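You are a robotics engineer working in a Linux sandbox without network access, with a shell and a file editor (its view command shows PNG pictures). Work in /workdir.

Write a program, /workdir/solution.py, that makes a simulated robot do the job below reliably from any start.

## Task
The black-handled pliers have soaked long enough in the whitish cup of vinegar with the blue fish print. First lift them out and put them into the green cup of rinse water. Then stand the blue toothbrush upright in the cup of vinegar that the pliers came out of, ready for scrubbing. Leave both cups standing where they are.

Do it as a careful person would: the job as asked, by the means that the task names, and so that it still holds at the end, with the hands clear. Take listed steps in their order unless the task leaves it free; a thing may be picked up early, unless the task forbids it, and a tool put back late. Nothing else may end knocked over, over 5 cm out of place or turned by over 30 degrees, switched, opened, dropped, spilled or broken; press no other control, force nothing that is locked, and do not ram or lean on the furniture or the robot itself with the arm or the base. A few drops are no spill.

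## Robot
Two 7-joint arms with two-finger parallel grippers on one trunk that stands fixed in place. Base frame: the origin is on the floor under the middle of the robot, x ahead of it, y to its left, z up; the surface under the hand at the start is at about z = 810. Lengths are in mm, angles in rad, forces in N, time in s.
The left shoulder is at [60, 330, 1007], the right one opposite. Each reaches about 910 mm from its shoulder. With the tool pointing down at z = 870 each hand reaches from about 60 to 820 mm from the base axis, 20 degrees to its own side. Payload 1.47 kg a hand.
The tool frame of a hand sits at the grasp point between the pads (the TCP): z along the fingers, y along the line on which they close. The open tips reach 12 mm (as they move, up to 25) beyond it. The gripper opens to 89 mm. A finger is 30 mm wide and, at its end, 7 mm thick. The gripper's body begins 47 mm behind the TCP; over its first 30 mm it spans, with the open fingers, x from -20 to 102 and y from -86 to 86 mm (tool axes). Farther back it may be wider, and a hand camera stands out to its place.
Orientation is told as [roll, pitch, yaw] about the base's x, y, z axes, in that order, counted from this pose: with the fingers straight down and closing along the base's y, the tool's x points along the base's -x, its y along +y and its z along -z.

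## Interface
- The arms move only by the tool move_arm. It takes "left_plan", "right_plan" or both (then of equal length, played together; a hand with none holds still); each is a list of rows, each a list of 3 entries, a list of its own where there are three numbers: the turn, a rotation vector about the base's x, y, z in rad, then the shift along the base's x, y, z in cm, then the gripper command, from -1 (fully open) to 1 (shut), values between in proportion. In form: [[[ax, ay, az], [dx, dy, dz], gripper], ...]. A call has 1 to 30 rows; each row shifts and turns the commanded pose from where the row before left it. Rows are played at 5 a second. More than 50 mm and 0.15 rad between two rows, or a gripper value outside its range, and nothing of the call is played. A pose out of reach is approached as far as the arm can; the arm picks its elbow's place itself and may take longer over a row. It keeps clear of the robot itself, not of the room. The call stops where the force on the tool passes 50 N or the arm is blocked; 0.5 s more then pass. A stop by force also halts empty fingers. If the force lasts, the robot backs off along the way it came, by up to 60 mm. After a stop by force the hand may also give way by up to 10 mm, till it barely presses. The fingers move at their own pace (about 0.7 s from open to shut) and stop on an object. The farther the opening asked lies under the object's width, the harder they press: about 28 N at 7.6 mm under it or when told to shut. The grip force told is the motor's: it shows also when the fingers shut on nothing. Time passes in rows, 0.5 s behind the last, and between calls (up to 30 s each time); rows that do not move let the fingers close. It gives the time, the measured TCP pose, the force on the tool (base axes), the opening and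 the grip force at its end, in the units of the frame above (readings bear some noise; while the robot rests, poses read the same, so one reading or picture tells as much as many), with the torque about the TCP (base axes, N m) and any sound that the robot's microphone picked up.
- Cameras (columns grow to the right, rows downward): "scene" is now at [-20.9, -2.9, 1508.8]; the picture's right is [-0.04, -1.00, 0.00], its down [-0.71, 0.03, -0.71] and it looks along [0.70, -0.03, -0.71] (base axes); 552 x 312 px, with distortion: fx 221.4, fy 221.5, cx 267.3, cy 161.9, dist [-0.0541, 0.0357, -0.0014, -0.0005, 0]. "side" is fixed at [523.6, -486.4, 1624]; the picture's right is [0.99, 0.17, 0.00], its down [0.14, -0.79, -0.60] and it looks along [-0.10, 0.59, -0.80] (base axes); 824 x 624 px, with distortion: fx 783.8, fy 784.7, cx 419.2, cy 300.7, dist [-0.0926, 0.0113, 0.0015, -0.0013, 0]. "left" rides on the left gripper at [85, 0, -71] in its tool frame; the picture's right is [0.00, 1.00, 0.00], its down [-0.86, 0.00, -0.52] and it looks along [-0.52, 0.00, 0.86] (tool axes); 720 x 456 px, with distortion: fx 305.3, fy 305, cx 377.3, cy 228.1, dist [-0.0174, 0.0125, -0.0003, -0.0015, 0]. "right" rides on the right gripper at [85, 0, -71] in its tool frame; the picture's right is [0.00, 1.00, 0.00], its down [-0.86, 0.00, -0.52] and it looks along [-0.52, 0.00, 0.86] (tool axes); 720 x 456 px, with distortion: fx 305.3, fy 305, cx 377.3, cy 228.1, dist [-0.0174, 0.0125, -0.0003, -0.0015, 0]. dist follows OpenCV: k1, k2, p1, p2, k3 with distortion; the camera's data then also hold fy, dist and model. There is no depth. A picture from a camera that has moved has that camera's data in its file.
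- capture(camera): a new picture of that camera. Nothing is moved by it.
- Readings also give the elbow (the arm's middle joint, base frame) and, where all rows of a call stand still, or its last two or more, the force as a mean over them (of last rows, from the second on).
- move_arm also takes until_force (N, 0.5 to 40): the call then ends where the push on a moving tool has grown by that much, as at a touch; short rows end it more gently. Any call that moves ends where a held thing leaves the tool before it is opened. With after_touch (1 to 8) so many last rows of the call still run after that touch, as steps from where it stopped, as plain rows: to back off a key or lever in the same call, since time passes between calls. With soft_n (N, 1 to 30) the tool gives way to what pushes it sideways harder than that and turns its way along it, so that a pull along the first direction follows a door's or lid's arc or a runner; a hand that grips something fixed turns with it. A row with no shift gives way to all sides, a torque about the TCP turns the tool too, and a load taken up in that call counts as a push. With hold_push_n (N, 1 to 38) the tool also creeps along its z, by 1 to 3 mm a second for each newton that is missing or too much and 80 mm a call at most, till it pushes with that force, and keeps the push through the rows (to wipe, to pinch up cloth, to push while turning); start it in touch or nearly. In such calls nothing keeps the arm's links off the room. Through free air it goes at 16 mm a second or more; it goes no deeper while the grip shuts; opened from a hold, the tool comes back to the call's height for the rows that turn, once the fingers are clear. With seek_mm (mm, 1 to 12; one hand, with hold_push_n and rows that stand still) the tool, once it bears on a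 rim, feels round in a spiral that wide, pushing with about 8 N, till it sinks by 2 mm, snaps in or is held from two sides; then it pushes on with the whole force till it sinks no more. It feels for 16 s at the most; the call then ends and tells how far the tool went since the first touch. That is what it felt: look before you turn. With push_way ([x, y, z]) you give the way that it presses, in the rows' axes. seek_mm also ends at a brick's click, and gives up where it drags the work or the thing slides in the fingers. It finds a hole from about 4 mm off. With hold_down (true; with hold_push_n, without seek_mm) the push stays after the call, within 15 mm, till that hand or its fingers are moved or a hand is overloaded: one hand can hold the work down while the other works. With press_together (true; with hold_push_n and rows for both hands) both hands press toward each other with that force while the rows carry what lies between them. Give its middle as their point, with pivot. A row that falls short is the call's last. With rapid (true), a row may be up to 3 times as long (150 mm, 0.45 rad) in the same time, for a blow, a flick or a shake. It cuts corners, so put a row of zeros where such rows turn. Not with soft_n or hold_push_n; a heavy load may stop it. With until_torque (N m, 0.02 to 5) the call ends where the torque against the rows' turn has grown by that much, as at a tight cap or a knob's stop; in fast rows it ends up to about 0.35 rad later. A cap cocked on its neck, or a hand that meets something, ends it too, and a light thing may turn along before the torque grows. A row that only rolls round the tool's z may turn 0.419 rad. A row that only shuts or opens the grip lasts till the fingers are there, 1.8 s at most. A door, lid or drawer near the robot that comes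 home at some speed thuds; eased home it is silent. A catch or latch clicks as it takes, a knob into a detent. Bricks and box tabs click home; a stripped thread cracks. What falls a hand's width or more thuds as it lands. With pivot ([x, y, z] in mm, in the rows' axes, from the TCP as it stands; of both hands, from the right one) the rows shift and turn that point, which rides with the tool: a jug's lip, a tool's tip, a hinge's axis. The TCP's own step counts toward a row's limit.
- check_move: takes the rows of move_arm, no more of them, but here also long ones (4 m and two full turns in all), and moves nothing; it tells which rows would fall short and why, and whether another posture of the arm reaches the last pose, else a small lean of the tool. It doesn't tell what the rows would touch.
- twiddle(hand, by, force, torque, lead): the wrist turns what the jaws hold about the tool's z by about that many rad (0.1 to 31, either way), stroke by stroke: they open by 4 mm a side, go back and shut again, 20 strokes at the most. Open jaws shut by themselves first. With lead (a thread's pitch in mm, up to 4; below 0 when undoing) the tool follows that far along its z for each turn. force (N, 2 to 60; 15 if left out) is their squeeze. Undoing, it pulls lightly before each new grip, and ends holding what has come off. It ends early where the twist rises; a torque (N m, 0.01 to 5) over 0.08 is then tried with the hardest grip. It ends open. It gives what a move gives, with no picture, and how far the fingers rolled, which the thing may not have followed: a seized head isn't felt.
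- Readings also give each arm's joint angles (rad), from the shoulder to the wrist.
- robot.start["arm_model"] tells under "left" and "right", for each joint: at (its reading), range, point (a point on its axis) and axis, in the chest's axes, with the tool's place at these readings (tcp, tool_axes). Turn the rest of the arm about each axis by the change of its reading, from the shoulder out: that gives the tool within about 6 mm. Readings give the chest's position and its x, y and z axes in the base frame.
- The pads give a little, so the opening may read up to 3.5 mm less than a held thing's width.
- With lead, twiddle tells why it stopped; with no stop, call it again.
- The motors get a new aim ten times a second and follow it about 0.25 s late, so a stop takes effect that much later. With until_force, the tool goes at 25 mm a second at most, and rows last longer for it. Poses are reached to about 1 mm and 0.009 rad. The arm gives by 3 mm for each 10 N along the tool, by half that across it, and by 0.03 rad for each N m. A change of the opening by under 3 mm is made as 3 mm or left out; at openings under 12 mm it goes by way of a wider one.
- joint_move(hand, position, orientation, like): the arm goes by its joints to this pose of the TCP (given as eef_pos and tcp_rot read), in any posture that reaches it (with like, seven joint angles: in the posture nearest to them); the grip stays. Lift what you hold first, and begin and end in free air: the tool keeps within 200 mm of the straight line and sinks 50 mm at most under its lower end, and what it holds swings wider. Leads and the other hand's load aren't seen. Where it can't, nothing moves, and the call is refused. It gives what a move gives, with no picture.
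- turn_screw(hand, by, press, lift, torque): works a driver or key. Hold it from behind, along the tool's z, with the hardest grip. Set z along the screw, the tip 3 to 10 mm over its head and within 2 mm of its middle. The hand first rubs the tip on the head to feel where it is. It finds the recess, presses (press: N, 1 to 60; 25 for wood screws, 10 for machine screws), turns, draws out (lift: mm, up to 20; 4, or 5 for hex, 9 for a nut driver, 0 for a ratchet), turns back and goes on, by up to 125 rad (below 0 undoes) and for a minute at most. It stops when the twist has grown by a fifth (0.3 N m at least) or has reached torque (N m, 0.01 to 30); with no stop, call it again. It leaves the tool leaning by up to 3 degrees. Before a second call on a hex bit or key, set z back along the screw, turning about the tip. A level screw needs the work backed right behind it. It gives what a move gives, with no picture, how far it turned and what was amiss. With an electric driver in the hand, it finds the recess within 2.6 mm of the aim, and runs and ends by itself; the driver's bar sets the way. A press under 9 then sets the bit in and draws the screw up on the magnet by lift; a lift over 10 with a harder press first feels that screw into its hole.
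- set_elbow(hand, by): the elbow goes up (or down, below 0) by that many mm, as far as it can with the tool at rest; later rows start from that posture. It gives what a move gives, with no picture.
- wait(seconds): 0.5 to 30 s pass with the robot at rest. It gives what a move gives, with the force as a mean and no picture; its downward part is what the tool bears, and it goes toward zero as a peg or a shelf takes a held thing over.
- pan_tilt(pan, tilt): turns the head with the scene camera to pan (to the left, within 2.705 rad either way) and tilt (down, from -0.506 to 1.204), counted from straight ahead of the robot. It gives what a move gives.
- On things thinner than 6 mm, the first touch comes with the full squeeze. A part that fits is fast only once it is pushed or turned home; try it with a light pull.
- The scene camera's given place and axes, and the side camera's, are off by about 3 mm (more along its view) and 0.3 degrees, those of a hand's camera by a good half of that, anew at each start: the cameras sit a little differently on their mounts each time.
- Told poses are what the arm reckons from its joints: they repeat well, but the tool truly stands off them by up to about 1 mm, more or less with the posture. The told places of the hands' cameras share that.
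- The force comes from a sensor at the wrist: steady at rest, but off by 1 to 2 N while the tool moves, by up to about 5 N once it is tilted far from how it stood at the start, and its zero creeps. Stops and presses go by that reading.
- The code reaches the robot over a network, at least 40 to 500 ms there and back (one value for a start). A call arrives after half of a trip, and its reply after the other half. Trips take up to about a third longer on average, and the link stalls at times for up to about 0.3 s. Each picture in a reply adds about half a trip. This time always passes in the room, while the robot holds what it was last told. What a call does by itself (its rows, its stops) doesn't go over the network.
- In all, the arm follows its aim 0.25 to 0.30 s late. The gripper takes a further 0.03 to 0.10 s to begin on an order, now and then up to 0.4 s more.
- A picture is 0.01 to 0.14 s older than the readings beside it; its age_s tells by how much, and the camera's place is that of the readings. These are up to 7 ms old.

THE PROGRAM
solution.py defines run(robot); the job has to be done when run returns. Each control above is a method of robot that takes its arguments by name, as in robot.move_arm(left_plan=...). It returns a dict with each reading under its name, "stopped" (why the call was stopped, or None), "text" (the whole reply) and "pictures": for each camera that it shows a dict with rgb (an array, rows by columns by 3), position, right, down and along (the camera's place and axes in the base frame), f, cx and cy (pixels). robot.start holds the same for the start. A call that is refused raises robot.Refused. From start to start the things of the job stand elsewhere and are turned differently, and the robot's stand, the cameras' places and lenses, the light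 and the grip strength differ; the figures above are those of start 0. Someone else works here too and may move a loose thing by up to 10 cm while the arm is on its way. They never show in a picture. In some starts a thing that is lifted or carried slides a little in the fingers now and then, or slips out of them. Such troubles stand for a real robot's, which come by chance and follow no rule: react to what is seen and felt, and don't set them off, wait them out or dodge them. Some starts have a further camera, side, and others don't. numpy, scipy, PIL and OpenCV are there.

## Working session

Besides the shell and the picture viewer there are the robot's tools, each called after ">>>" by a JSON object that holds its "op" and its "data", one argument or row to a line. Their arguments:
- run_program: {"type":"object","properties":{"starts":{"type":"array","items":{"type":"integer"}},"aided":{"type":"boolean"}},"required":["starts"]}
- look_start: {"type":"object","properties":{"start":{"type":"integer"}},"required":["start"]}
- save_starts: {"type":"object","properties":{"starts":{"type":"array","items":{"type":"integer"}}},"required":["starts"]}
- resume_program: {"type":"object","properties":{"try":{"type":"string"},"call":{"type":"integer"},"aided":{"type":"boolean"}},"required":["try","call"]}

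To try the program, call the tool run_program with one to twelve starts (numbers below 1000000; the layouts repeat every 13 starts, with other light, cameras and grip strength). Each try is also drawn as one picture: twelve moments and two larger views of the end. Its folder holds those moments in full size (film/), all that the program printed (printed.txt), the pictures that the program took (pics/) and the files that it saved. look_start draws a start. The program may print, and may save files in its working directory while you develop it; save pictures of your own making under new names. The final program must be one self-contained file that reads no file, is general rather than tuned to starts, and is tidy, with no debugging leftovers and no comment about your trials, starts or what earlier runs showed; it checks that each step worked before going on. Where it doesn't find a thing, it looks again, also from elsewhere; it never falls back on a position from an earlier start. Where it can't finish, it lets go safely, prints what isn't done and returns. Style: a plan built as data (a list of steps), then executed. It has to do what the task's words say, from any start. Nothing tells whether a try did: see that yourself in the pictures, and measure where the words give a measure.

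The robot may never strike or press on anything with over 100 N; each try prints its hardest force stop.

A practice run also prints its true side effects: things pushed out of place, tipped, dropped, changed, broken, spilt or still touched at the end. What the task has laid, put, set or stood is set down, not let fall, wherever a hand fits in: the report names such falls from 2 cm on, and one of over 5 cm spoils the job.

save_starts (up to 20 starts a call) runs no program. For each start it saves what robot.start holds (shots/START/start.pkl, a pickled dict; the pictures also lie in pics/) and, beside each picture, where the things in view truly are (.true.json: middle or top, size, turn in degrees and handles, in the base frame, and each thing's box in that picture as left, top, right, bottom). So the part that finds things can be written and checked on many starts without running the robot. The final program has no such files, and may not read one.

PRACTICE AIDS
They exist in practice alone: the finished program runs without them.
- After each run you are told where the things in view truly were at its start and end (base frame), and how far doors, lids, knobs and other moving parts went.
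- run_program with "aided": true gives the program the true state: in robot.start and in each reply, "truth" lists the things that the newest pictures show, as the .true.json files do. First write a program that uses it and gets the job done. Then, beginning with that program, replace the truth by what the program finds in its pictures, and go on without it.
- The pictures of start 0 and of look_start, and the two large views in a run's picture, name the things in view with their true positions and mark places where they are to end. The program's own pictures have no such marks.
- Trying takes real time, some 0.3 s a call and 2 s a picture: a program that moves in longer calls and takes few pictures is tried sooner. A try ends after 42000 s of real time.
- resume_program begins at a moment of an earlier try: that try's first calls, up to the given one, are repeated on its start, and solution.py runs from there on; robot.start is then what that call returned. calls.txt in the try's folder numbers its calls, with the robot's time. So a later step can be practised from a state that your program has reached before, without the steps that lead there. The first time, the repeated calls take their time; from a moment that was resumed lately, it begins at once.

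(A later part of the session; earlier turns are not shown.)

```bash
cd /workdir/dev; wc -l part1.py part2.py debug.py; cat part1.py
```

```text
  407 part1.py
  742 part2.py
   47 debug.py
 1196 total
"""Move the pliers from the vinegar cup to the rinse cup, then stand the blue toothbrush in the vinegar.

Lengths are in mm, angles in rad, and places in the robot's base frame unless a name says otherwise.
"""
from collections import Counter, namedtuple
from contextlib import suppress
from dataclasses import dataclass, replace
from itertools import chain, islice, product

import cv2
import numpy as np
from scipy.ndimage import map_coordinates
from scipy.optimize import least_squares, minimize
from scipy.spatial.transform import Rotation

DEG = np.pi / 180
UP = np.array([0.0, 0.0, 1.0])

# ---------------------------------------------------------------- the things and the robot

TABLE = 810.0
WORK_AREA = (220.0, 960.0, -560.0, 600.0)       # x from, x to, y from, y to
RIM = TABLE + 134.0
CUP_FLOOR = TABLE + 4.0
RIM_RADIUS = 44.6                               # to the middle of the rim
FLOOR_RADIUS = 28.0

TOOL_DOWN = np.diag([-1.0, 1.0, -1.0])          # the tool's axes at roll = pitch = yaw = 0
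CAMERA_IN_TOOL = np.array([85.0, 0.0, -71.0])
CAMERA_AXES_IN_TOOL = np.array([[0.0, 1.0, 0.0], [-0.856, 0.0, -0.517], [-0.517, 0.0, 0.856]])
FULL_OPENING = 88.8
PAD_HALF_WIDTH = 15.0


@dataclass(frozen=True, eq=False)
class Shape:
    """A long thing, drawn as rows of balls: z runs from its foot to its top, y across its width."""
    name: str
    length: float
    half_width: float
    cue: str                                    # the colour by which it is told
    balls: np.ndarray                           # x, y, z, radius
    flanks: np.ndarray                          # points beside it, where that colour is absent


def ball_row(zs, ys, radii, count):
    z = np.linspace(zs[0], zs[-1], count)
    return np.c_[np.zeros(count), np.interp(z, zs, ys), z, np.interp(z, zs, radii)]


def make_shape(name, length, half_width, cue, rows):
    balls = np.vstack(rows)
    beside = np.outer(balls[:, 3] + 5.0, [0, 1, 0])
    flanks = np.vstack([balls[:, :3] + beside, balls[:, :3] - beside])
    return Shape(name, length, half_width, cue, balls, flanks)


HANDLE_Z = (85, 95, 106, 117, 127, 137, 147, 158.3)
HANDLE_Y = np.array([13.8, 20.0, 25.7, 28.5, 29.1, 28.5, 26.8, 24.9])
PLIERS = make_shape("pliers", 162.0, 33.0, "black",
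                    [ball_row(HANDLE_Z, side * HANDLE_Y, np.linspace(4.4, 3.9, 8), 24) for side in (1, -1)])
BRUSH = make_shape("toothbrush", 188.0, 7.5, "blue",
                   [ball_row((29.5, 62, 80, 92), [0] * 4, (7.2, 7.4, 6.5, 5.2), 18)])

Cup = namedtuple("Cup", "xy green score")


@dataclass(frozen=True, eq=False)
class Lie:
    """How a long thing lies: its foot, its axes (columns), and how well that fits the pictures."""
    foot: np.ndarray
    axes: np.ndarray
    score: float = 0.0

    @property
    def along(self):
        return self.axes[:, 2]

    def at(self, distance):
        return self.foot + distance * self.along

    def carry(self, points):
        return points @ self.axes.T + self.foot


def unit(vector):
    return vector / np.linalg.norm(vector, axis=-1, keepdims=True)


def heading(angle):
    return np.stack([np.cos(angle), np.sin(angle), np.zeros_like(angle)], axis=-1)


def azimuth(vector):
    return float(np.arctan2(vector[1], vector[0]))


def wrap(angle):
    return (angle + np.pi) % (2 * np.pi) - np.pi


def turn(vector):
    return Rotation.from_rotvec(vector).as_matrix()


def axes_from(along, across):
    """Right-handed axes with z along and y as near to across as can be."""
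    z = unit(along)
    x = unit(np.cross(across, z))
    return np.stack([x, np.cross(z, x), z], axis=-1)


def fingertip(opening):
    """How far the fingertips reach beyond the TCP: they swing on 55 mm links."""
    return np.sqrt(55.0 ** 2 - (opening / 2 - 8.9) ** 2) - 30.0


# ---------------------------------------------------------------- pictures


class View:
    """One picture with its camera. With an opening, it is a hand's picture and the fingers are left out."""

    def __init__(self, picture, opening=None):
        self.place = np.array(picture["position"], float)
        self.axes = np.array([picture["right"], picture["down"], picture["along"]], float)
        self.focal = np.array([picture["f"], picture.get("fy", picture["f"])], float)
        self.middle = np.array([picture["cx"], picture["cy"]], float)
        self.dist = np.array(picture.get("dist", np.zeros(5)), float)
        rgb = cv2.GaussianBlur(np.asarray(picture["rgb"], np.float32), (0, 0), 0.7)
        self.free = np.ones(rgb.shape[:2], np.float32)
        if opening is not None:
            self.blank_fingers(opening)
        self.rgb = rgb / self.white_of(rgb[self.free > 0][::7])
        red, green, blue = np.moveaxis(self.rgb, 2, 0)
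        total = red + green + blue + 0.15
        self.grey = self.rgb.mean(axis=2)
        self.cues = {
            "black": np.clip((0.46 - self.rgb.max(axis=2)) / 0.16, 0, 1),
            "blue": np.clip(((blue - (red + green) / 2) / total - 0.045) / 0.07, 0, 1),
            "green": np.clip((np.minimum(green - red, 3 * (green - blue) + 0.12) / total - 0.015) / 0.025, 0, 1),
        }

    @staticmethod
    def white_of(pixels):
        """The colour of the bright, plain parts of a picture, by which light and cast are evened out."""
        level = pixels.mean(axis=1)
        low, high = np.percentile(level, [60, 97])
        return np.median(pixels[(level >= low) & (level <= high)], axis=0) + 1e-3

    def blank_fingers(self, opening):
        tip, inner = fingertip(opening), opening / 2
        pad = [(inner, tip), (inner + 8, tip), (inner + 14, tip - 10), (inner + 15, tip - 50), (inner, tip - 56)]
        links = [(inner + 4, tip - 42), (inner + 22, tip - 42), (inner + 52, tip - 70), (inner + 30, -60), (12, -50)]
        hidden = np.zeros(self.free.shape, np.uint8)
        for side, outline in product((1, -1), (pad, links)):
            corners = np.array([(x, side * y, z) for x in (-PAD_HALF_WIDTH, PAD_HALF_WIDTH) for y, z in outline])
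            pixels = self.lens((corners - CAMERA_IN_TOOL) @ CAMERA_AXES_IN_TOOL.T)
            cv2.fillConvexPoly(hidden, cv2.convexHull(pixels.astype(np.int32)), 1)
        self.free[cv2.dilate(hidden, cv2.getStructuringElement(cv2.MORPH_ELLIPSE, (21, 21))) > 0] = 0

    def lens(self, points):
        xy = np.clip(points[..., :2] / np.maximum(points[..., 2:], 1e-3), -2.0, 2.0)
        x, y = xy[..., 0], xy[..., 1]
        k1, k2, p1, p2, k3 = self.dist
        r2 = x * x + y * y
        bent = xy * (1 + r2 * (k1 + r2 * (k2 + r2 * k3)))[..., None]
        bent += np.stack([2 * p1 * x * y + p2 * (r2 + 2 * x * x), p1 * (r2 + 2 * y * y) + 2 * p2 * x * y], axis=-1)
        return bent * self.focal + self.middle

    def project(self, points):
        return self.lens((points - self.place) @ self.axes.T)

    def pixels_per_mm(self, points):
        return self.focal[0] / np.maximum((points - self.place) @ self.axes[2], 20.0)

    def sample(self, image, points):
        """The image's values at these points of the room; zero outside the picture."""
        pixels = self.project(points)
        return map_coordinates(image, [pixels[..., 1], pixels[..., 0]], order=1)

    def shows(self, points):
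        return self.sample(self.free, points) > 0.99


def plane_grid(area, height, step):
    x, y = np.meshgrid(np.arange(area[0], area[1], step), np.arange(area[2], area[3], step), indexing="ij")
    return np.stack([x, y, np.full_like(x, height)], axis=-1)


def area_around(xy, reach):
    return xy[0] - reach, xy[0] + reach, xy[1] - reach, xy[1] + reach


def peaks(image, least, spacing, count):
    """The indices of the highest peaks of an image."""
    top = (image >= cv2.dilate(image, np.ones((spacing, spacing), np.uint8))) & (image > least)
    return sorted(zip(*np.nonzero(top)), key=lambda index: -image[index])[:count]


# ---------------------------------------------------------------- finding the cups

SPOKES = heading(np.linspace(0, 2 * np.pi, 90, endpoint=False))


def ring_votes(view, grid, step):
    """For each place of the grid, how well the picture's edges run round it at the rim's radius."""
    blur = max(0.5, 0.4 * step * float(np.median(view.pixels_per_mm(grid[::8, ::8]))))
    flat = view.sample(cv2.GaussianBlur(view.grey, (0, 0), min(blur, 3.0)), grid)
    shown = cv2.erode(view.shows(grid).astype(np.float32), np.ones((3, 3), np.uint8))
    dx, dy = np.gradient(flat)
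    weight = shown / (dx * dx + dy * dy + 0.012 ** 2)
    half = int(RIM_RADIUS / step) + 4
    x, y = np.mgrid[-half:half + 1, -half:half + 1] * step
    band = np.exp(-0.5 * ((np.hypot(x, y) - RIM_RADIUS) / 2.0) ** 2)
    band /= band.sum()
    angle = 2 * np.arctan2(y, x)
    pairs = (((dx * dx - dy * dy) * weight, band * np.cos(angle)), (2 * dx * dy * weight, band * np.sin(angle)))
    return sum(cv2.filter2D(image.astype(np.float32), -1, kernel, borderType=cv2.BORDER_CONSTANT)
               for image, kernel in pairs)


def fit_rim(view, xy):
    """The cup whose rim, a thin bright ring, lies near xy; None if too little of one shows."""
    scale = float(view.pixels_per_mm(np.append(xy, RIM)))
    grey = cv2.GaussianBlur(view.grey, (0, 0), max(0.4, 0.7 * scale))
    gap = max(3.5, 2.4 / scale)
    shown = view.shows(np.append(xy, RIM) + RIM_RADIUS * SPOKES)
    if shown.mean() < 0.45:
        return None

    def ridge(x):
        radii = RIM_RADIUS + x[2] + np.array([-gap, 0, gap])
        inside, ring, outside = view.sample(grey, np.append(x[:2], RIM) + radii[:, None, None] * SPOKES[shown])
        return np.tanh((ring - inside) / 0.08), np.tanh((ring - outside) / 0.08)

    def cost(x):
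        inner, outer = ridge(x)
        return 0.01 * x[2] ** 2 - (inner + outer).mean()

    start = np.append(xy, 0.0)
    best = minimize(cost, start, method="Nelder-Mead",
                    options={"initial_simplex": start + np.vstack([np.zeros(3), 1.5 * np.eye(3)]), "xatol": 0.05}).x
    inner, outer = ridge(best)
    inside = np.append(best[:2], RIM) + np.array([20.0, 28.0, 36.0])[:, None, None] * SPOKES[shown]
    green = float(view.sample(view.cues["green"], inside).mean()) > 0.35
    return Cup(best[:2], green, float((inner + outer).mean() / 2))


def find_cups(view, area):
    step = 1.5
    grid = plane_grid(np.array(area) + 55.0 * np.array([-1, 1, -1, 1]), RIM, step)
    votes = ring_votes(view, grid, step)
    cups = [fit_rim(view, grid[index][:2]) for index in peaks(votes, 0.2, 9, 8)]
    found = []
    for cup in sorted((cup for cup in cups if cup and cup.score > 0.42), key=lambda cup: -cup.score):
        if all(np.linalg.norm(cup.xy - other.xy) > 70 for other in found):
            found.append(cup)
    return found


# ---------------------------------------------------------------- finding the pliers and the toothbrush


def best_guesses(shape, views, feet, axes, count):
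    """Of many guessed lies, the few that show the thing's colour on it and not beside it."""
    scores = np.zeros(len(feet))
    for view in views:
        blur = max(0.5, 1.5 * float(view.pixels_per_mm(feet.mean(axis=0) + 100 * axes[:, :, 2].mean(axis=0))))
        cue = cv2.GaussianBlur(view.cues[shape.cue] * view.free, (0, 0), min(blur, 5.0))
        for points, weight in ((shape.balls[::2, :3], 1.0), (shape.flanks[::2], -0.7)):
            scores += weight * view.sample(cue, np.einsum("nij,kj->nki", axes, points) + feet[:, None]).mean(axis=1)
    chosen = []
    for index in np.argsort(-scores)[:200]:
        guess = Lie(feet[index], axes[index])
        if all(np.abs(guess.carry(shape.balls[:, :3]) - other.carry(shape.balls[:, :3])).max() > 12
               for other in chosen):
            chosen.append(guess)
        if len(chosen) == count:
            break
    return chosen


def outline_depth(shape, lie, view, pixels):
    """How deep, in mm, each pixel lies within the thing's outline in the picture; negative outside."""
    centres = lie.carry(shape.balls[:, :3])
    offsets = (pixels[:, None, :] - view.project(centres)).astype(np.float32)
    distances = np.sqrt((offsets * offsets).sum(axis=2)) / view.pixels_per_mm(centres)
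    return (shape.balls[:, 3] - distances).max(axis=1)


def pixels_near(shape, lie, view, margin):
    centres = lie.carry(shape.balls[:, :3])
    near = np.zeros(view.free.shape, np.uint8)
    for pixel, radius in zip(view.project(centres), (shape.balls[:, 3] + margin) * view.pixels_per_mm(centres)):
        cv2.circle(near, (int(pixel[0]), int(pixel[1])), int(radius) + 1, 1, -1)
    rows, columns = np.nonzero(near * view.free)
    keep = np.random.default_rng(0).permutation(len(rows))[:1200]
    return np.c_[columns[keep], rows[keep]].astype(float), view.cues[shape.cue][rows[keep], columns[keep]]


def fit_outline(shape, views, lie_of, spread, extra=None):
    """Lay the thing's outline over its colour. lie_of maps offsets, of about this spread, to a lie."""
    spread = np.array(spread, float)
    x = np.zeros(len(spread))
    for margin, softness in ((10.0, 1.8), (5.0, 0.7)):
        samples = [(view, *pixels_near(shape, lie_of(x * spread), view, margin)) for view in views]

        def drawn(lie):
            return [0.5 + 0.5 * np.tanh(outline_depth(shape, lie, view, pixels) / (2 * softness))
                    for view, pixels, _ in samples]

        def misfit(x):
            lie = lie_of(x * spread)
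            parts = [(picture - cue) * 12 / np.sqrt(len(cue) + 1) for picture, (_, _, cue) in zip(drawn(lie), samples)]
            return np.concatenate(parts + [0.25 * x] + ([extra(lie)] if extra else []))

        def slopes(x):
            here = misfit(x)
            return np.stack([(misfit(x + step) - here) / 0.01 for step in 0.01 * np.eye(len(x))], axis=1)

        x = least_squares(misfit, x, slopes, max_nfev=15, ftol=1e-3).x
    lie = lie_of(x * spread)
    scores = []
    for picture, (view, _, cue) in zip(drawn(lie), samples):
        shown = view.shows(lie.carry(shape.balls[:, :3])).mean()
        overlap = np.minimum(picture, cue).sum() / (np.maximum(picture, cue).sum() + 1e-6)
        scores.append(overlap * min(1.0, shown / 0.6))
    return replace(lie, score=float(min(scores)))


def nudged(lie, pivot, shift, twist):
    """The lie, turned about the point that is pivot from its foot, and shifted."""
    axes = turn(twist) @ lie.axes
    return Lie(lie.at(pivot) + shift - pivot * axes[:, 2], axes)


def best_of(lies):
    return max(lies, key=lambda lie: lie.score, default=Lie(np.zeros(3), np.eye(3)))


def find_in_cup(shape, views, xy):
    """The best lie of the thing standing on its foot in the cup at xy."""
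    floor = np.append(xy, CUP_FLOOR)
    feet = np.vstack([np.zeros(3), 21.0 * heading(np.arange(8) * np.pi / 4)])
    mouths = plane_grid((-40, 41, -40, 41), RIM - CUP_FLOOR, 5.0).reshape(-1, 3)
    spins = heading(np.arange(12) * np.pi / 12) if shape is PLIERS else heading(np.zeros(1))
    foot, mouth, spin = (array[index.ravel()] for array, index in
                         zip((feet, mouths, spins), np.indices((len(feet), len(mouths), len(spins)))))
    widest = np.max([np.linalg.norm((mouth + side * shape.half_width * spin)[:, :2], axis=1) for side in (1, -1)], axis=0)
    leans = (widest < RIM_RADIUS + 3) & (widest > RIM_RADIUS - 8)
    guesses = best_guesses(shape, views, floor + foot[leans], axes_from((mouth - foot)[leans], spin[leans]), 2)

    def standing(lie):
        astray = max(0.0, np.linalg.norm(lie.foot[:2] - xy) - FLOOR_RADIUS)
        return np.array([(lie.foot[2] - CUP_FLOOR) / 4, astray / 4])

    return best_of(fit_outline(shape, views, lambda x, guess=guess: nudged(guess, 120, x[:3], x[3:]),
                               [6, 6, 6, 0.12, 0.12, 0.2], standing) for guess in guesses)


def lying(middle, angle, distance):
    along = heading(angle)
    return Lie(middle - distance * along, axes_from(along, np.cross(UP, along)))


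def neck_contrast(view, lie):
    """How clearly a pale strip, the toothbrush's neck, runs on from the blue grip."""
    line = lie.at(np.arange(104.0, 176.0, 3.0)[:, None])
    middle, left, right = (view.sample(view.rgb[..., 2], line + y * lie.axes[:, 1]) for y in (0, 8.5, -8.5))
    shown = view.shows(line)
    return float(np.median((middle - np.maximum(left, right))[shown])) if shown.sum() > 5 else 0.0


def find_lying(shape, view, area):
    """The best lie of the thing flat on the table within the area."""
    step, height = 2.5, TABLE + 5.0
    centre = float(shape.balls[:, 2].mean())
    grid = plane_grid(np.array(area) + 60.0 * np.array([-1, 1, -1, 1]), height, step)
    cue = cv2.GaussianBlur(view.sample(view.cues[shape.cue] * view.free, grid), (0, 0), 0.7)
    angles = np.arange(0, 2 * np.pi, np.pi / 24)
    votes = []
    for angle in angles:
        kernel = np.zeros((49, 49), np.float32)
        for points, weight in ((shape.balls[:, :3], 1.0), (shape.flanks, -1.0)):
            cells = np.round(lying(np.zeros(3), angle, centre).carry(points)[:, :2] / step).astype(int) + 24
            np.add.at(kernel, tuple(cells.T), weight / len(points))
        votes.append(cv2.filter2D(cue, -1, kernel, borderType=cv2.BORDER_CONSTANT))
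    votes = np.array(votes)
    lies = []
    for index in peaks(votes.max(axis=0), 0.3, 15, 3):
        angle = angles[votes[:, index[0], index[1]].argmax()]
        ends = [fit_outline(shape, [view],
                            lambda x, way=way: lying(grid[index] + (x[0], x[1], 0), way + x[2], centre), [12, 12, 0.2])
                for way in (angle, angle + np.pi)]
        lies.append(max(ends, key=lambda lie: lie.score + (neck_contrast(view, lie) if shape is BRUSH else 0)))
    return best_of(lies)


def find_held(shape, views, expected, pivot, closing):
    """The best lie of a thing in the fingers, which may have slid, or swung about the closing line."""
    tries = [nudged(expected, pivot, slide * expected.along, swing * DEG * closing)
             for slide, swing in product(range(-20, 21, 5), range(-60, 61, 4))]
    guesses = best_guesses(shape, views, np.array([lie.foot for lie in tries]), np.array([lie.axes for lie in tries]), 1)
    frame = axes_from(expected.along, closing)
    return best_of(fit_outline(shape, views, lambda x, guess=guess: nudged(guess, pivot, frame @ x[:3], frame @ x[3:]),
                               [3, 1.5, 6, 0.03, 0.2, 0.03]) for guess in [expected] + guesses)
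```

```bash
cd /workdir/dev; sed -n 1,420p part2.py
```

```text
# ---------------------------------------------------------------- poses and room for the hand

ARM_REACH = 640.0                               # shoulder to wrist
WRIST_BEHIND_TCP = 247.0
WRIST_OFFSET = 76.0
TRAVEL_HEIGHT = RIM + 95.0                      # the lowest part of a travelling hand stays over this


@dataclass(frozen=True, eq=False)
class Pose:
    """The TCP's place. The tool leans by tilt about its closing line, its fingers toward the heading yaw."""
    place: np.ndarray
    yaw: float
    tilt: float

    @property
    def axes(self):
        return turn(self.yaw * UP) @ turn([0, -self.tilt, 0]) @ TOOL_DOWN

    def carry(self, points):
        return points @ self.axes.T + self.place

    def shifted(self, shift):
        return replace(self, place=self.place + shift)

    def holding(self, held):
        """The lie in the room of a thing that lies so in the tool's frame."""
        return Lie(self.carry(held.foot), self.axes @ held.axes, held.score)

    def grip_on(self, lie):
        """The lie in the tool's frame of a thing that lies so in the room."""
        return Lie((lie.foot - self.place) @ self.axes, self.axes.T @ lie.axes, lie.score)


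def pose_with(tool_point, place, yaw, tilt):
    """The pose that brings a point of the tool's frame to a place."""
    return Pose(place - Pose(np.zeros(3), yaw, tilt).carry(np.asarray(tool_point, float)), yaw, tilt)


def subdivide(poses, step, angle_step):
    path = []
    for a, b in zip(poses, poses[1:]):
        count = max(np.linalg.norm(b.place - a.place) / step, np.hypot(b.yaw - a.yaw, b.tilt - a.tilt) / angle_step)
        for k in np.linspace(0, 1, int(count) + 2)[1:]:
            path.append(Pose(a.place + k * (b.place - a.place), a.yaw + k * (b.yaw - a.yaw), a.tilt + k * (b.tilt - a.tilt)))
    return path


def box_points(xs, ys, zs):
    return np.array(list(product(xs, ys, zs)), float)


def finger_points(opening):
    tip, inner = fingertip(opening), opening / 2
    ends = box_points(np.linspace(-15, 15, 7), (inner, inner + 7), tip - np.array([0.0, 5.0]))
    sides = box_points((-15, 15), (inner, inner + 7, inner + 13), tip - np.arange(10.0, 60.0, 4.0))
    one = np.vstack([ends, sides])
    return np.vstack([one, one * (1, -1, 1)])


def body_points(opening):
    """Points on the gripper's links and body, the camera and the wrist, in the tool's frame."""
    tip, elbow = fingertip(opening), 57.0 + 0.33 * opening
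    links = [box_points((-8, 8), (-y, y), (z,)) for y, z in
             ((elbow, tip - 72), (elbow - 8, tip - 90), ((elbow + opening / 2 + 18) / 2, tip - 58))]
    ring = heading(np.arange(16) * np.pi / 8)
    boxy = np.sign(ring) * np.sqrt(np.abs(ring))
    body = [boxy * (np.interp(-z, (47, 150), (27, 37)), 52, 0) + z * UP for z in np.linspace(-47, -150, 6)]
    wrist = [ring * (48 if z > -190 else 40) + z * UP for z in np.linspace(-165, -290, 6)]
    camera = box_points((72, 90, 108), (-17, 17), (-65, -82, -99))
    back = box_points((-58,), (-22, 0, 22), (-83, -120))
    return np.vstack(links + body + wrist + [camera, back])


def gap_to_cup(points, xy, hollow=False):
    outside = np.linalg.norm(points[:, :2] - xy, axis=1) - np.interp(points[:, 2], (TABLE, RIM), (31.5, RIM_RADIUS))
    above = np.maximum(points[:, 2] - RIM, 0)
    return np.hypot(outside if hollow else np.maximum(outside, 0), above) - 1.3


def spine(shape, lie):
    """Points that stand for the whole of a long thing."""
    return np.vstack([lie.at(np.linspace(0, shape.length, 12)[:, None]), lie.carry(shape.balls[::3, :3])])


# ---------------------------------------------------------------- the arms


class Setback(Exception):
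    """A step did not work out; the plan goes back and tries again."""


class Arm:
    def __init__(self, robot, side, readings):
        self.robot, self.side, self.readings = robot, side, readings
        self.sign = 1 if side == "left" else -1
        self.shoulder = np.array([60.0, 330.0 * self.sign, 1007.0])
        self.command = -1.0
        self.yaw = 0.0                          # counted on through full turns of the wrist

    def reading(self, name):
        return self.readings[f"{self.side}_{name}"]

    @property
    def opening(self):
        return float(self.reading("width"))

    @property
    def measured_axes(self):
        return Rotation.from_euler("xyz", self.reading("tcp_rot")).as_matrix() @ TOOL_DOWN

    @property
    def pose(self):
        axes = self.measured_axes
        yaw = self.yaw + wrap(azimuth(axes[:, 1]) - np.pi / 2 - self.yaw)
        tilt = float(np.arctan2(axes[:, 2] @ heading(yaw), -axes[2, 2]))
        return Pose(np.array(self.reading("eef_pos"), float), yaw, tilt)

    def yaws(self, angle):
        """The yaws of this heading that the wrist's range may allow."""
        return [yaw for yaw in wrap(angle) + 2 * np.pi * np.arange(-1, 2) if -1.0 < self.sign * yaw < 6.0]

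    def stretch(self, pose):
        """The least distance from shoulder to wrist with which the arm can take this pose."""
        z = pose.axes[:, 2]
        offset = pose.place - WRIST_BEHIND_TCP * z - self.shoulder
        return float(np.hypot(offset @ z, np.linalg.norm(np.cross(offset, z)) - WRIST_OFFSET))

    def wrist_points(self, pose):
        """The underside of the wrist joint, which bulges out beside the tool's axis."""
        z = pose.axes[:, 2]
        bulge = unit(np.cross(np.cross(UP, pose.place - self.shoulder), z))
        middle = pose.place - WRIST_BEHIND_TCP * z + WRIST_OFFSET * bulge
        return middle + np.vstack([58.0 * SPOKES[::15] - 20.0 * UP, -60.0 * UP])

    def rows(self, path):
        rows, place, axes = [], self.pose.place, self.measured_axes
        for pose in path:
            twist, shift = Rotation.from_matrix(pose.axes @ axes.T).as_rotvec(), (pose.place - place) / 10
            rows.append([twist.tolist(), shift.tolist(), self.command])
            place, axes = pose.place, pose.axes
        return rows

    def play(self, rows, **options):
        try:
            reply = self.robot.move_arm(**{f"{self.side}_plan": rows}, **options)
        except self.robot.Refused as refusal:
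            raise Setback(f"the {self.side} arm refused a move: {refusal}") from refusal
        self.readings.update(reply)
        return reply["stopped"]

    def can_follow(self, poses):
        rows = self.rows(subdivide([self.pose] + poses, 400.0, 0.6))
        try:
            return "short" not in self.robot.check_move(**{f"{self.side}_plan": rows})["text"]
        except self.robot.Refused:
            return False

    def move(self, poses, step=45.0, angle_step=0.13, until_force=None):
        """Go through the poses. Tells whether a touch ended the move early."""
        path = subdivide([self.pose] + poses, step, angle_step)
        options = {"until_force": until_force} if until_force else {}
        while path:
            part, path = path[:30], path[30:]
            rows = self.rows(part)
            twist, shift, _ = rows[0]
            if np.linalg.norm(twist) > 0.148 or np.linalg.norm(shift) > 4.9:
                count = int(max(np.linalg.norm(twist) / 0.12, np.linalg.norm(shift) / 4.0)) + 1
                first = [[value / count for value in twist], [value / count for value in shift], self.command]
                path = part[31 - count:] + path
                part = part[:31 - count]
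                rows = [first] * count + rows[1:len(part)]
            stopped = self.play(rows, **options)
            self.yaw = self.yaw_reached(part, stopped)
            if stopped and until_force and "as much as was asked" in stopped:
                return True
            if stopped:
                raise Setback(f"the {self.side} arm was stopped: {stopped}")
            miss = Rotation.from_matrix(part[-1].axes @ self.measured_axes.T).magnitude()
            if np.linalg.norm(self.pose.place - part[-1].place) > 8.0 or miss > 0.08:
                raise Setback(f"the {self.side} arm fell short of its pose")
        return False

    def yaw_reached(self, path, stopped):
        if not stopped:
            return path[-1].yaw
        yaw = self.pose.yaw
        return min(path, key=lambda pose: abs(wrap(pose.yaw - yaw)) + np.linalg.norm(pose.place - self.pose.place) / 500).yaw

    def grip(self, opening):
        self.command = float(np.clip(1 - 2 * opening / FULL_OPENING, -1, 1))
        self.play([[[0, 0, 0], [0, 0, 0], self.command]])

    def look(self):
        return View(self.robot.capture(camera=self.side)["pictures"][self.side], self.opening)

    def pose_to_see(self, target, back, height, swing=0.0):
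        """A pose whose camera, on the far side of the hand, sees the target clear of the fingers."""
        way = azimuth(target - self.shoulder) + swing
        yaw = min(self.yaws(way + np.pi), key=lambda yaw: abs(yaw - self.sign * np.pi))
        tilt = -np.arctan2(back, height) - 26 * DEG
        return pose_with(CAMERA_IN_TOOL, target - back * heading(way) + height * UP, yaw, tilt)

    def rest_pose(self):
        return Pose(np.array([260.0, 480.0 * self.sign, 1200.0]), self.sign * 2.6, -0.3)


# ---------------------------------------------------------------- grasps and ways into a cup

Manner = namedtuple("Manner", "held_width approach_opening release_opening grip_distance rest_lean seen")
MANNERS = {
    PLIERS: Manner(held_width=(45.0, 72.0), approach_opening=FULL_OPENING, release_opening=80.0,
                   grip_distance=141.0, rest_lean=9 * DEG, seen=0.4),
    BRUSH: Manner(held_width=(1.5, 18.0), approach_opening=30.0, release_opening=34.0,
                  grip_distance=150.0, rest_lean=13 * DEG, seen=0.45),
}
Grasp = namedtuple("Grasp", "arm yaw tilt distance")


def stands(lie):
    return lie.along[2] > 0.7


def closing_yaw(lie):
    """A yaw at which the fingers close across the thing's width; half a turn more does so too."""
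    return azimuth(lie.axes[:, 1]) - np.pi / 2


def grasp_pose(shape, lie, grasp):
    """Where the hand takes the thing: by its ends just over the rim, or with a finger's corner on the table."""
    yaw = grasp.yaw + wrap(2 * (closing_yaw(lie) - grasp.yaw)) / 2
    if stands(lie):
        slant = np.arcsin(lie.along @ Pose(np.zeros(3), yaw, grasp.tilt).axes[:, 0])
        x = max(-14.0, -6.0 - 10.0 * np.sin(slant))
        height = RIM + 2.5 + (PAD_HALF_WIDTH + x) * np.sin(abs(grasp.tilt))
        return pose_with((x, 0, fingertip(60.0)), lie.at((height - lie.foot[2]) / lie.along[2]), yaw, grasp.tilt)
    corner = (PAD_HALF_WIDTH * np.clip(grasp.tilt / (8 * DEG), -1, 1), 0, fingertip(2 * shape.half_width))
    return pose_with(corner, np.append(lie.at(grasp.distance)[:2], TABLE + 0.8), yaw, grasp.tilt)


def hanging(held, foot, yaw, lean=0.0):
    """The pose in which the held thing has its foot at this place and leans by so much away from the hand."""
    upright = np.arctan2(-held.along[0], -held.along[2])
    return pose_with(held.foot, foot, yaw, upright - np.sign(upright) * lean)


def way_into_cup(shape, held, xy, yaw):
    """The poses over the cup, with the foot on its floor, and leaning toward the rim."""
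    lean = MANNERS[shape].rest_lean
    return [hanging(held, np.append(xy, RIM + 25.0), yaw, lean / 2),
            hanging(held, np.append(xy, CUP_FLOOR), yaw, lean / 2),
            hanging(held, np.append(xy, CUP_FLOOR), yaw, lean)]


# ---------------------------------------------------------------- the job


class Job:
    """What is known of the table, and the steps that change it."""

    def __init__(self, robot):
        self.robot = robot
        self.readings = dict(robot.start)
        self.arms = [Arm(robot, side, self.readings) for side in ("left", "right")]
        self.cups = {}                          # "vinegar" and "rinse": where each stands
        self.other_cups = []
        self.lies = {}                          # shape: its lie when last seen
        self.arm = self.arms[0]                 # the arm at work
        self.grasp = None
        self.load = None                        # the shape in the fingers
        self.held = None                        # its lie in the tool's frame
        self.entry_yaw = 0.0

    @property
    def idle_arm(self):
        return next(arm for arm in self.arms if arm is not self.arm)

    def cup_of(self, shape):
        """The name of the cup in which the thing was last seen standing, or None."""
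        lie = self.lies.get(shape)
        return next((name for name, xy in self.cups.items()
                     if lie is not None and stands(lie) and np.linalg.norm(lie.foot[:2] - xy) < RIM_RADIUS), None)

    # ---- room and routes

    def room(self, arm, poses, opening, shape=None, cup=None):
        """The hand's least gap to the table and what stands on it; the fingers may near the shape and the cup."""
        body, fingers = body_points(opening), finger_points(opening)[::5]
        body = np.vstack([np.vstack([pose.carry(body), arm.wrist_points(pose)]) for pose in poses])
        hand = np.vstack([body] + [pose.carry(fingers) for pose in poses])
        gaps = [body[:, 2].min() - TABLE]
        gaps += [gap_to_cup(body if name == cup else hand, xy).min() for name, xy in self.cups.items()]
        gaps += [gap_to_cup(hand, xy).min() for xy in self.other_cups]
        for other, lie in self.lies.items():
            if other is not shape and stands(lie):
                gaps.append(np.linalg.norm(hand[:, None] - spine(other, lie), axis=2).min() - 8.0)
        return float(min(gaps))

    def travel_pose(self, arm, pose):
        """The pose, raised if need be till the hand and its load pass over everything."""
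        lowest = pose.carry(np.vstack([body_points(arm.opening), finger_points(arm.opening)]))[:, 2].min()
        rise = TRAVEL_HEIGHT - lowest
        if self.load and arm is self.arm:
            tops = [RIM] + [lie.at(shape.length)[2] for shape, lie in self.lies.items()]
            rise = max(rise, max(tops) + 22.0 - spine(self.load, pose.holding(self.held))[:, 2].min())
        return pose.shifted(max(rise, 0.0) * UP)

    def routes(self, arm, goal):
        """Routes over the things to the goal: straight, and with the wrist's turn made nearer the shoulder."""
        start = arm.pose
        outward = unit((start.place + goal.place - 2 * arm.shoulder) * (1, 1, 0))
        hub = np.append((arm.shoulder + 430.0 * outward)[:2], 1100.0)
        level_start, level_goal = (pose_with((0, 0, 20), pose.carry(20.0 * UP), pose.yaw, 0.0) for pose in (start, goal))
        for corners in ([start, goal], [start, level_start, level_goal], [start, level_start, goal], [start, level_goal],
                        [start, Pose(hub, start.yaw, 0.0), Pose(hub, goal.yaw, 0.0), goal],
                        [start, Pose(hub, start.yaw, 0.0), Pose(hub, goal.yaw, 0.0), level_goal],
                        [level_start, Pose(hub, start.yaw, 0.0), Pose(hub, goal.yaw, 0.0), goal],
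                        [level_start, Pose(hub, start.yaw, 0.0), Pose(hub, goal.yaw, 0.0), level_goal]):
            route = [self.travel_pose(arm, pose) for pose in corners[:1] + subdivide(corners, 400.0, 0.6)] + [goal]
            if max(arm.stretch(pose) for pose in route) < ARM_REACH:
                yield route

    def route_to(self, arm, poses):
        """A route to the first of the poses from which the arm can go on through the others, or None."""
        for _, route in zip(range(3), self.routes(arm, poses[0])):
            if self.room(arm, subdivide(route[-2:], 25.0, 0.2), arm.opening, self.load) > 3.0 \
                    and arm.can_follow(route + poses[1:]):
                return route
        return None

    def travel(self, arm, route):
        if self.load and arm is self.arm:
            arm.move(route, step=30.0, angle_step=0.11)
        else:
            arm.move(route)

    def go_to_first(self, arm, poses):
        """Travel to the first of these poses that the arm can reach. Tells whether there was one."""
        for pose in poses:
            route = self.route_to(arm, [pose])
            if route:
                self.travel(arm, route)
                return True
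        return False

    def rest(self, arm):
        pose = arm.rest_pose()
        if np.linalg.norm(arm.pose.place - pose.place) > 20.0:
            self.go_to_first(arm, [pose, replace(pose, yaw=arm.pose.yaw, tilt=0.0)])

    def take_arm(self, arm):
        """Put this arm to work, with the other out of its way."""
        self.arm = arm
        self.rest(self.idle_arm)

    def nearest_arms(self, place):
        return sorted(self.arms, key=lambda arm: np.linalg.norm(place - arm.shoulder) - 150.0 * (arm is self.arm))

    # ---- looking

    def close_views(self, target):
        """Pictures of a place from near by, each from elsewhere."""
        for arm in self.nearest_arms(target):
            for back, height, swing in ((70.0, 220.0, 0.0), (130.0, 230.0, 0.6 * arm.sign), (180.0, 260.0, -0.4 * arm.sign)):
                self.take_arm(arm)
                if self.go_to_first(arm, [arm.pose_to_see(target, back, height, swing)]):
                    yield arm.look()

    def wide_views(self):
        """Pictures of the whole table, each from elsewhere."""
        for arm, (x, y) in product(self.nearest_arms(self.arm.pose.place), ((560, 60), (520, 300), (760, 120))):
            self.take_arm(arm)
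            if self.go_to_first(arm, [arm.pose_to_see(np.array([x, y * arm.sign, TABLE]), 0.5 * x - 130.0, 450.0)]):
                yield arm.look()

    def see_cup(self, name, view, reach=130.0):
        """Note where the picture shows the cup. Gives how far that is from where it was; None if unseen."""
        before = self.cups[name]
        cups = [cup for cup in find_cups(view, area_around(before, reach)) if cup.green == (name == "rinse")
                and all(np.linalg.norm(cup.xy - xy) > 40.0 for xy in self.other_cups)]
        if not cups:
            return None
        self.cups[name] = cups[0].xy
        shift = np.append(cups[0].xy - before, 0.0)
        for shape, lie in self.lies.items():
            if stands(lie) and np.linalg.norm(lie.foot[:2] - before) < RIM_RADIUS:
                self.lies[shape] = replace(lie, foot=lie.foot + shift)
        return float(np.linalg.norm(shift))

    def note(self, shape, lie, least=None):
        seen = lie.score > (least or MANNERS[shape].seen)
        if seen:
            self.lies[shape] = lie
        return seen

    def see_in_cup(self, shape, name, view):
        return self.see_cup(name, view) is not None and self.note(shape, find_in_cup(shape, [view], self.cups[name]))

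    def see_again(self, shape, view):
        """Look for the thing about where it was last seen."""
        name = self.cup_of(shape)
        if name:
            return self.see_in_cup(shape, name, view)
        for cup in self.cups:
            self.see_cup(cup, view)
        return self.note(shape, find_lying(shape, view, area_around(self.lies[shape].at(80.0), 170.0)), 0.58)

    def survey(self):
        """Find the green cup, the whitish cup with the pliers in it, and the toothbrush."""
        first = [View(self.robot.start["pictures"][arm.side], arm.opening) for arm in self.arms]
        for view in chain(first, self.wide_views()):
            for cup in find_cups(view, WORK_AREA):
                if cup.green:
                    self.cups.setdefault("rinse", cup.xy)
                elif "vinegar" not in self.cups and self.note(PLIERS, find_in_cup(PLIERS, [view], cup.xy), 0.25):
                    self.cups["vinegar"] = cup.xy
                else:
                    self.other_cups.append(cup.xy)
```

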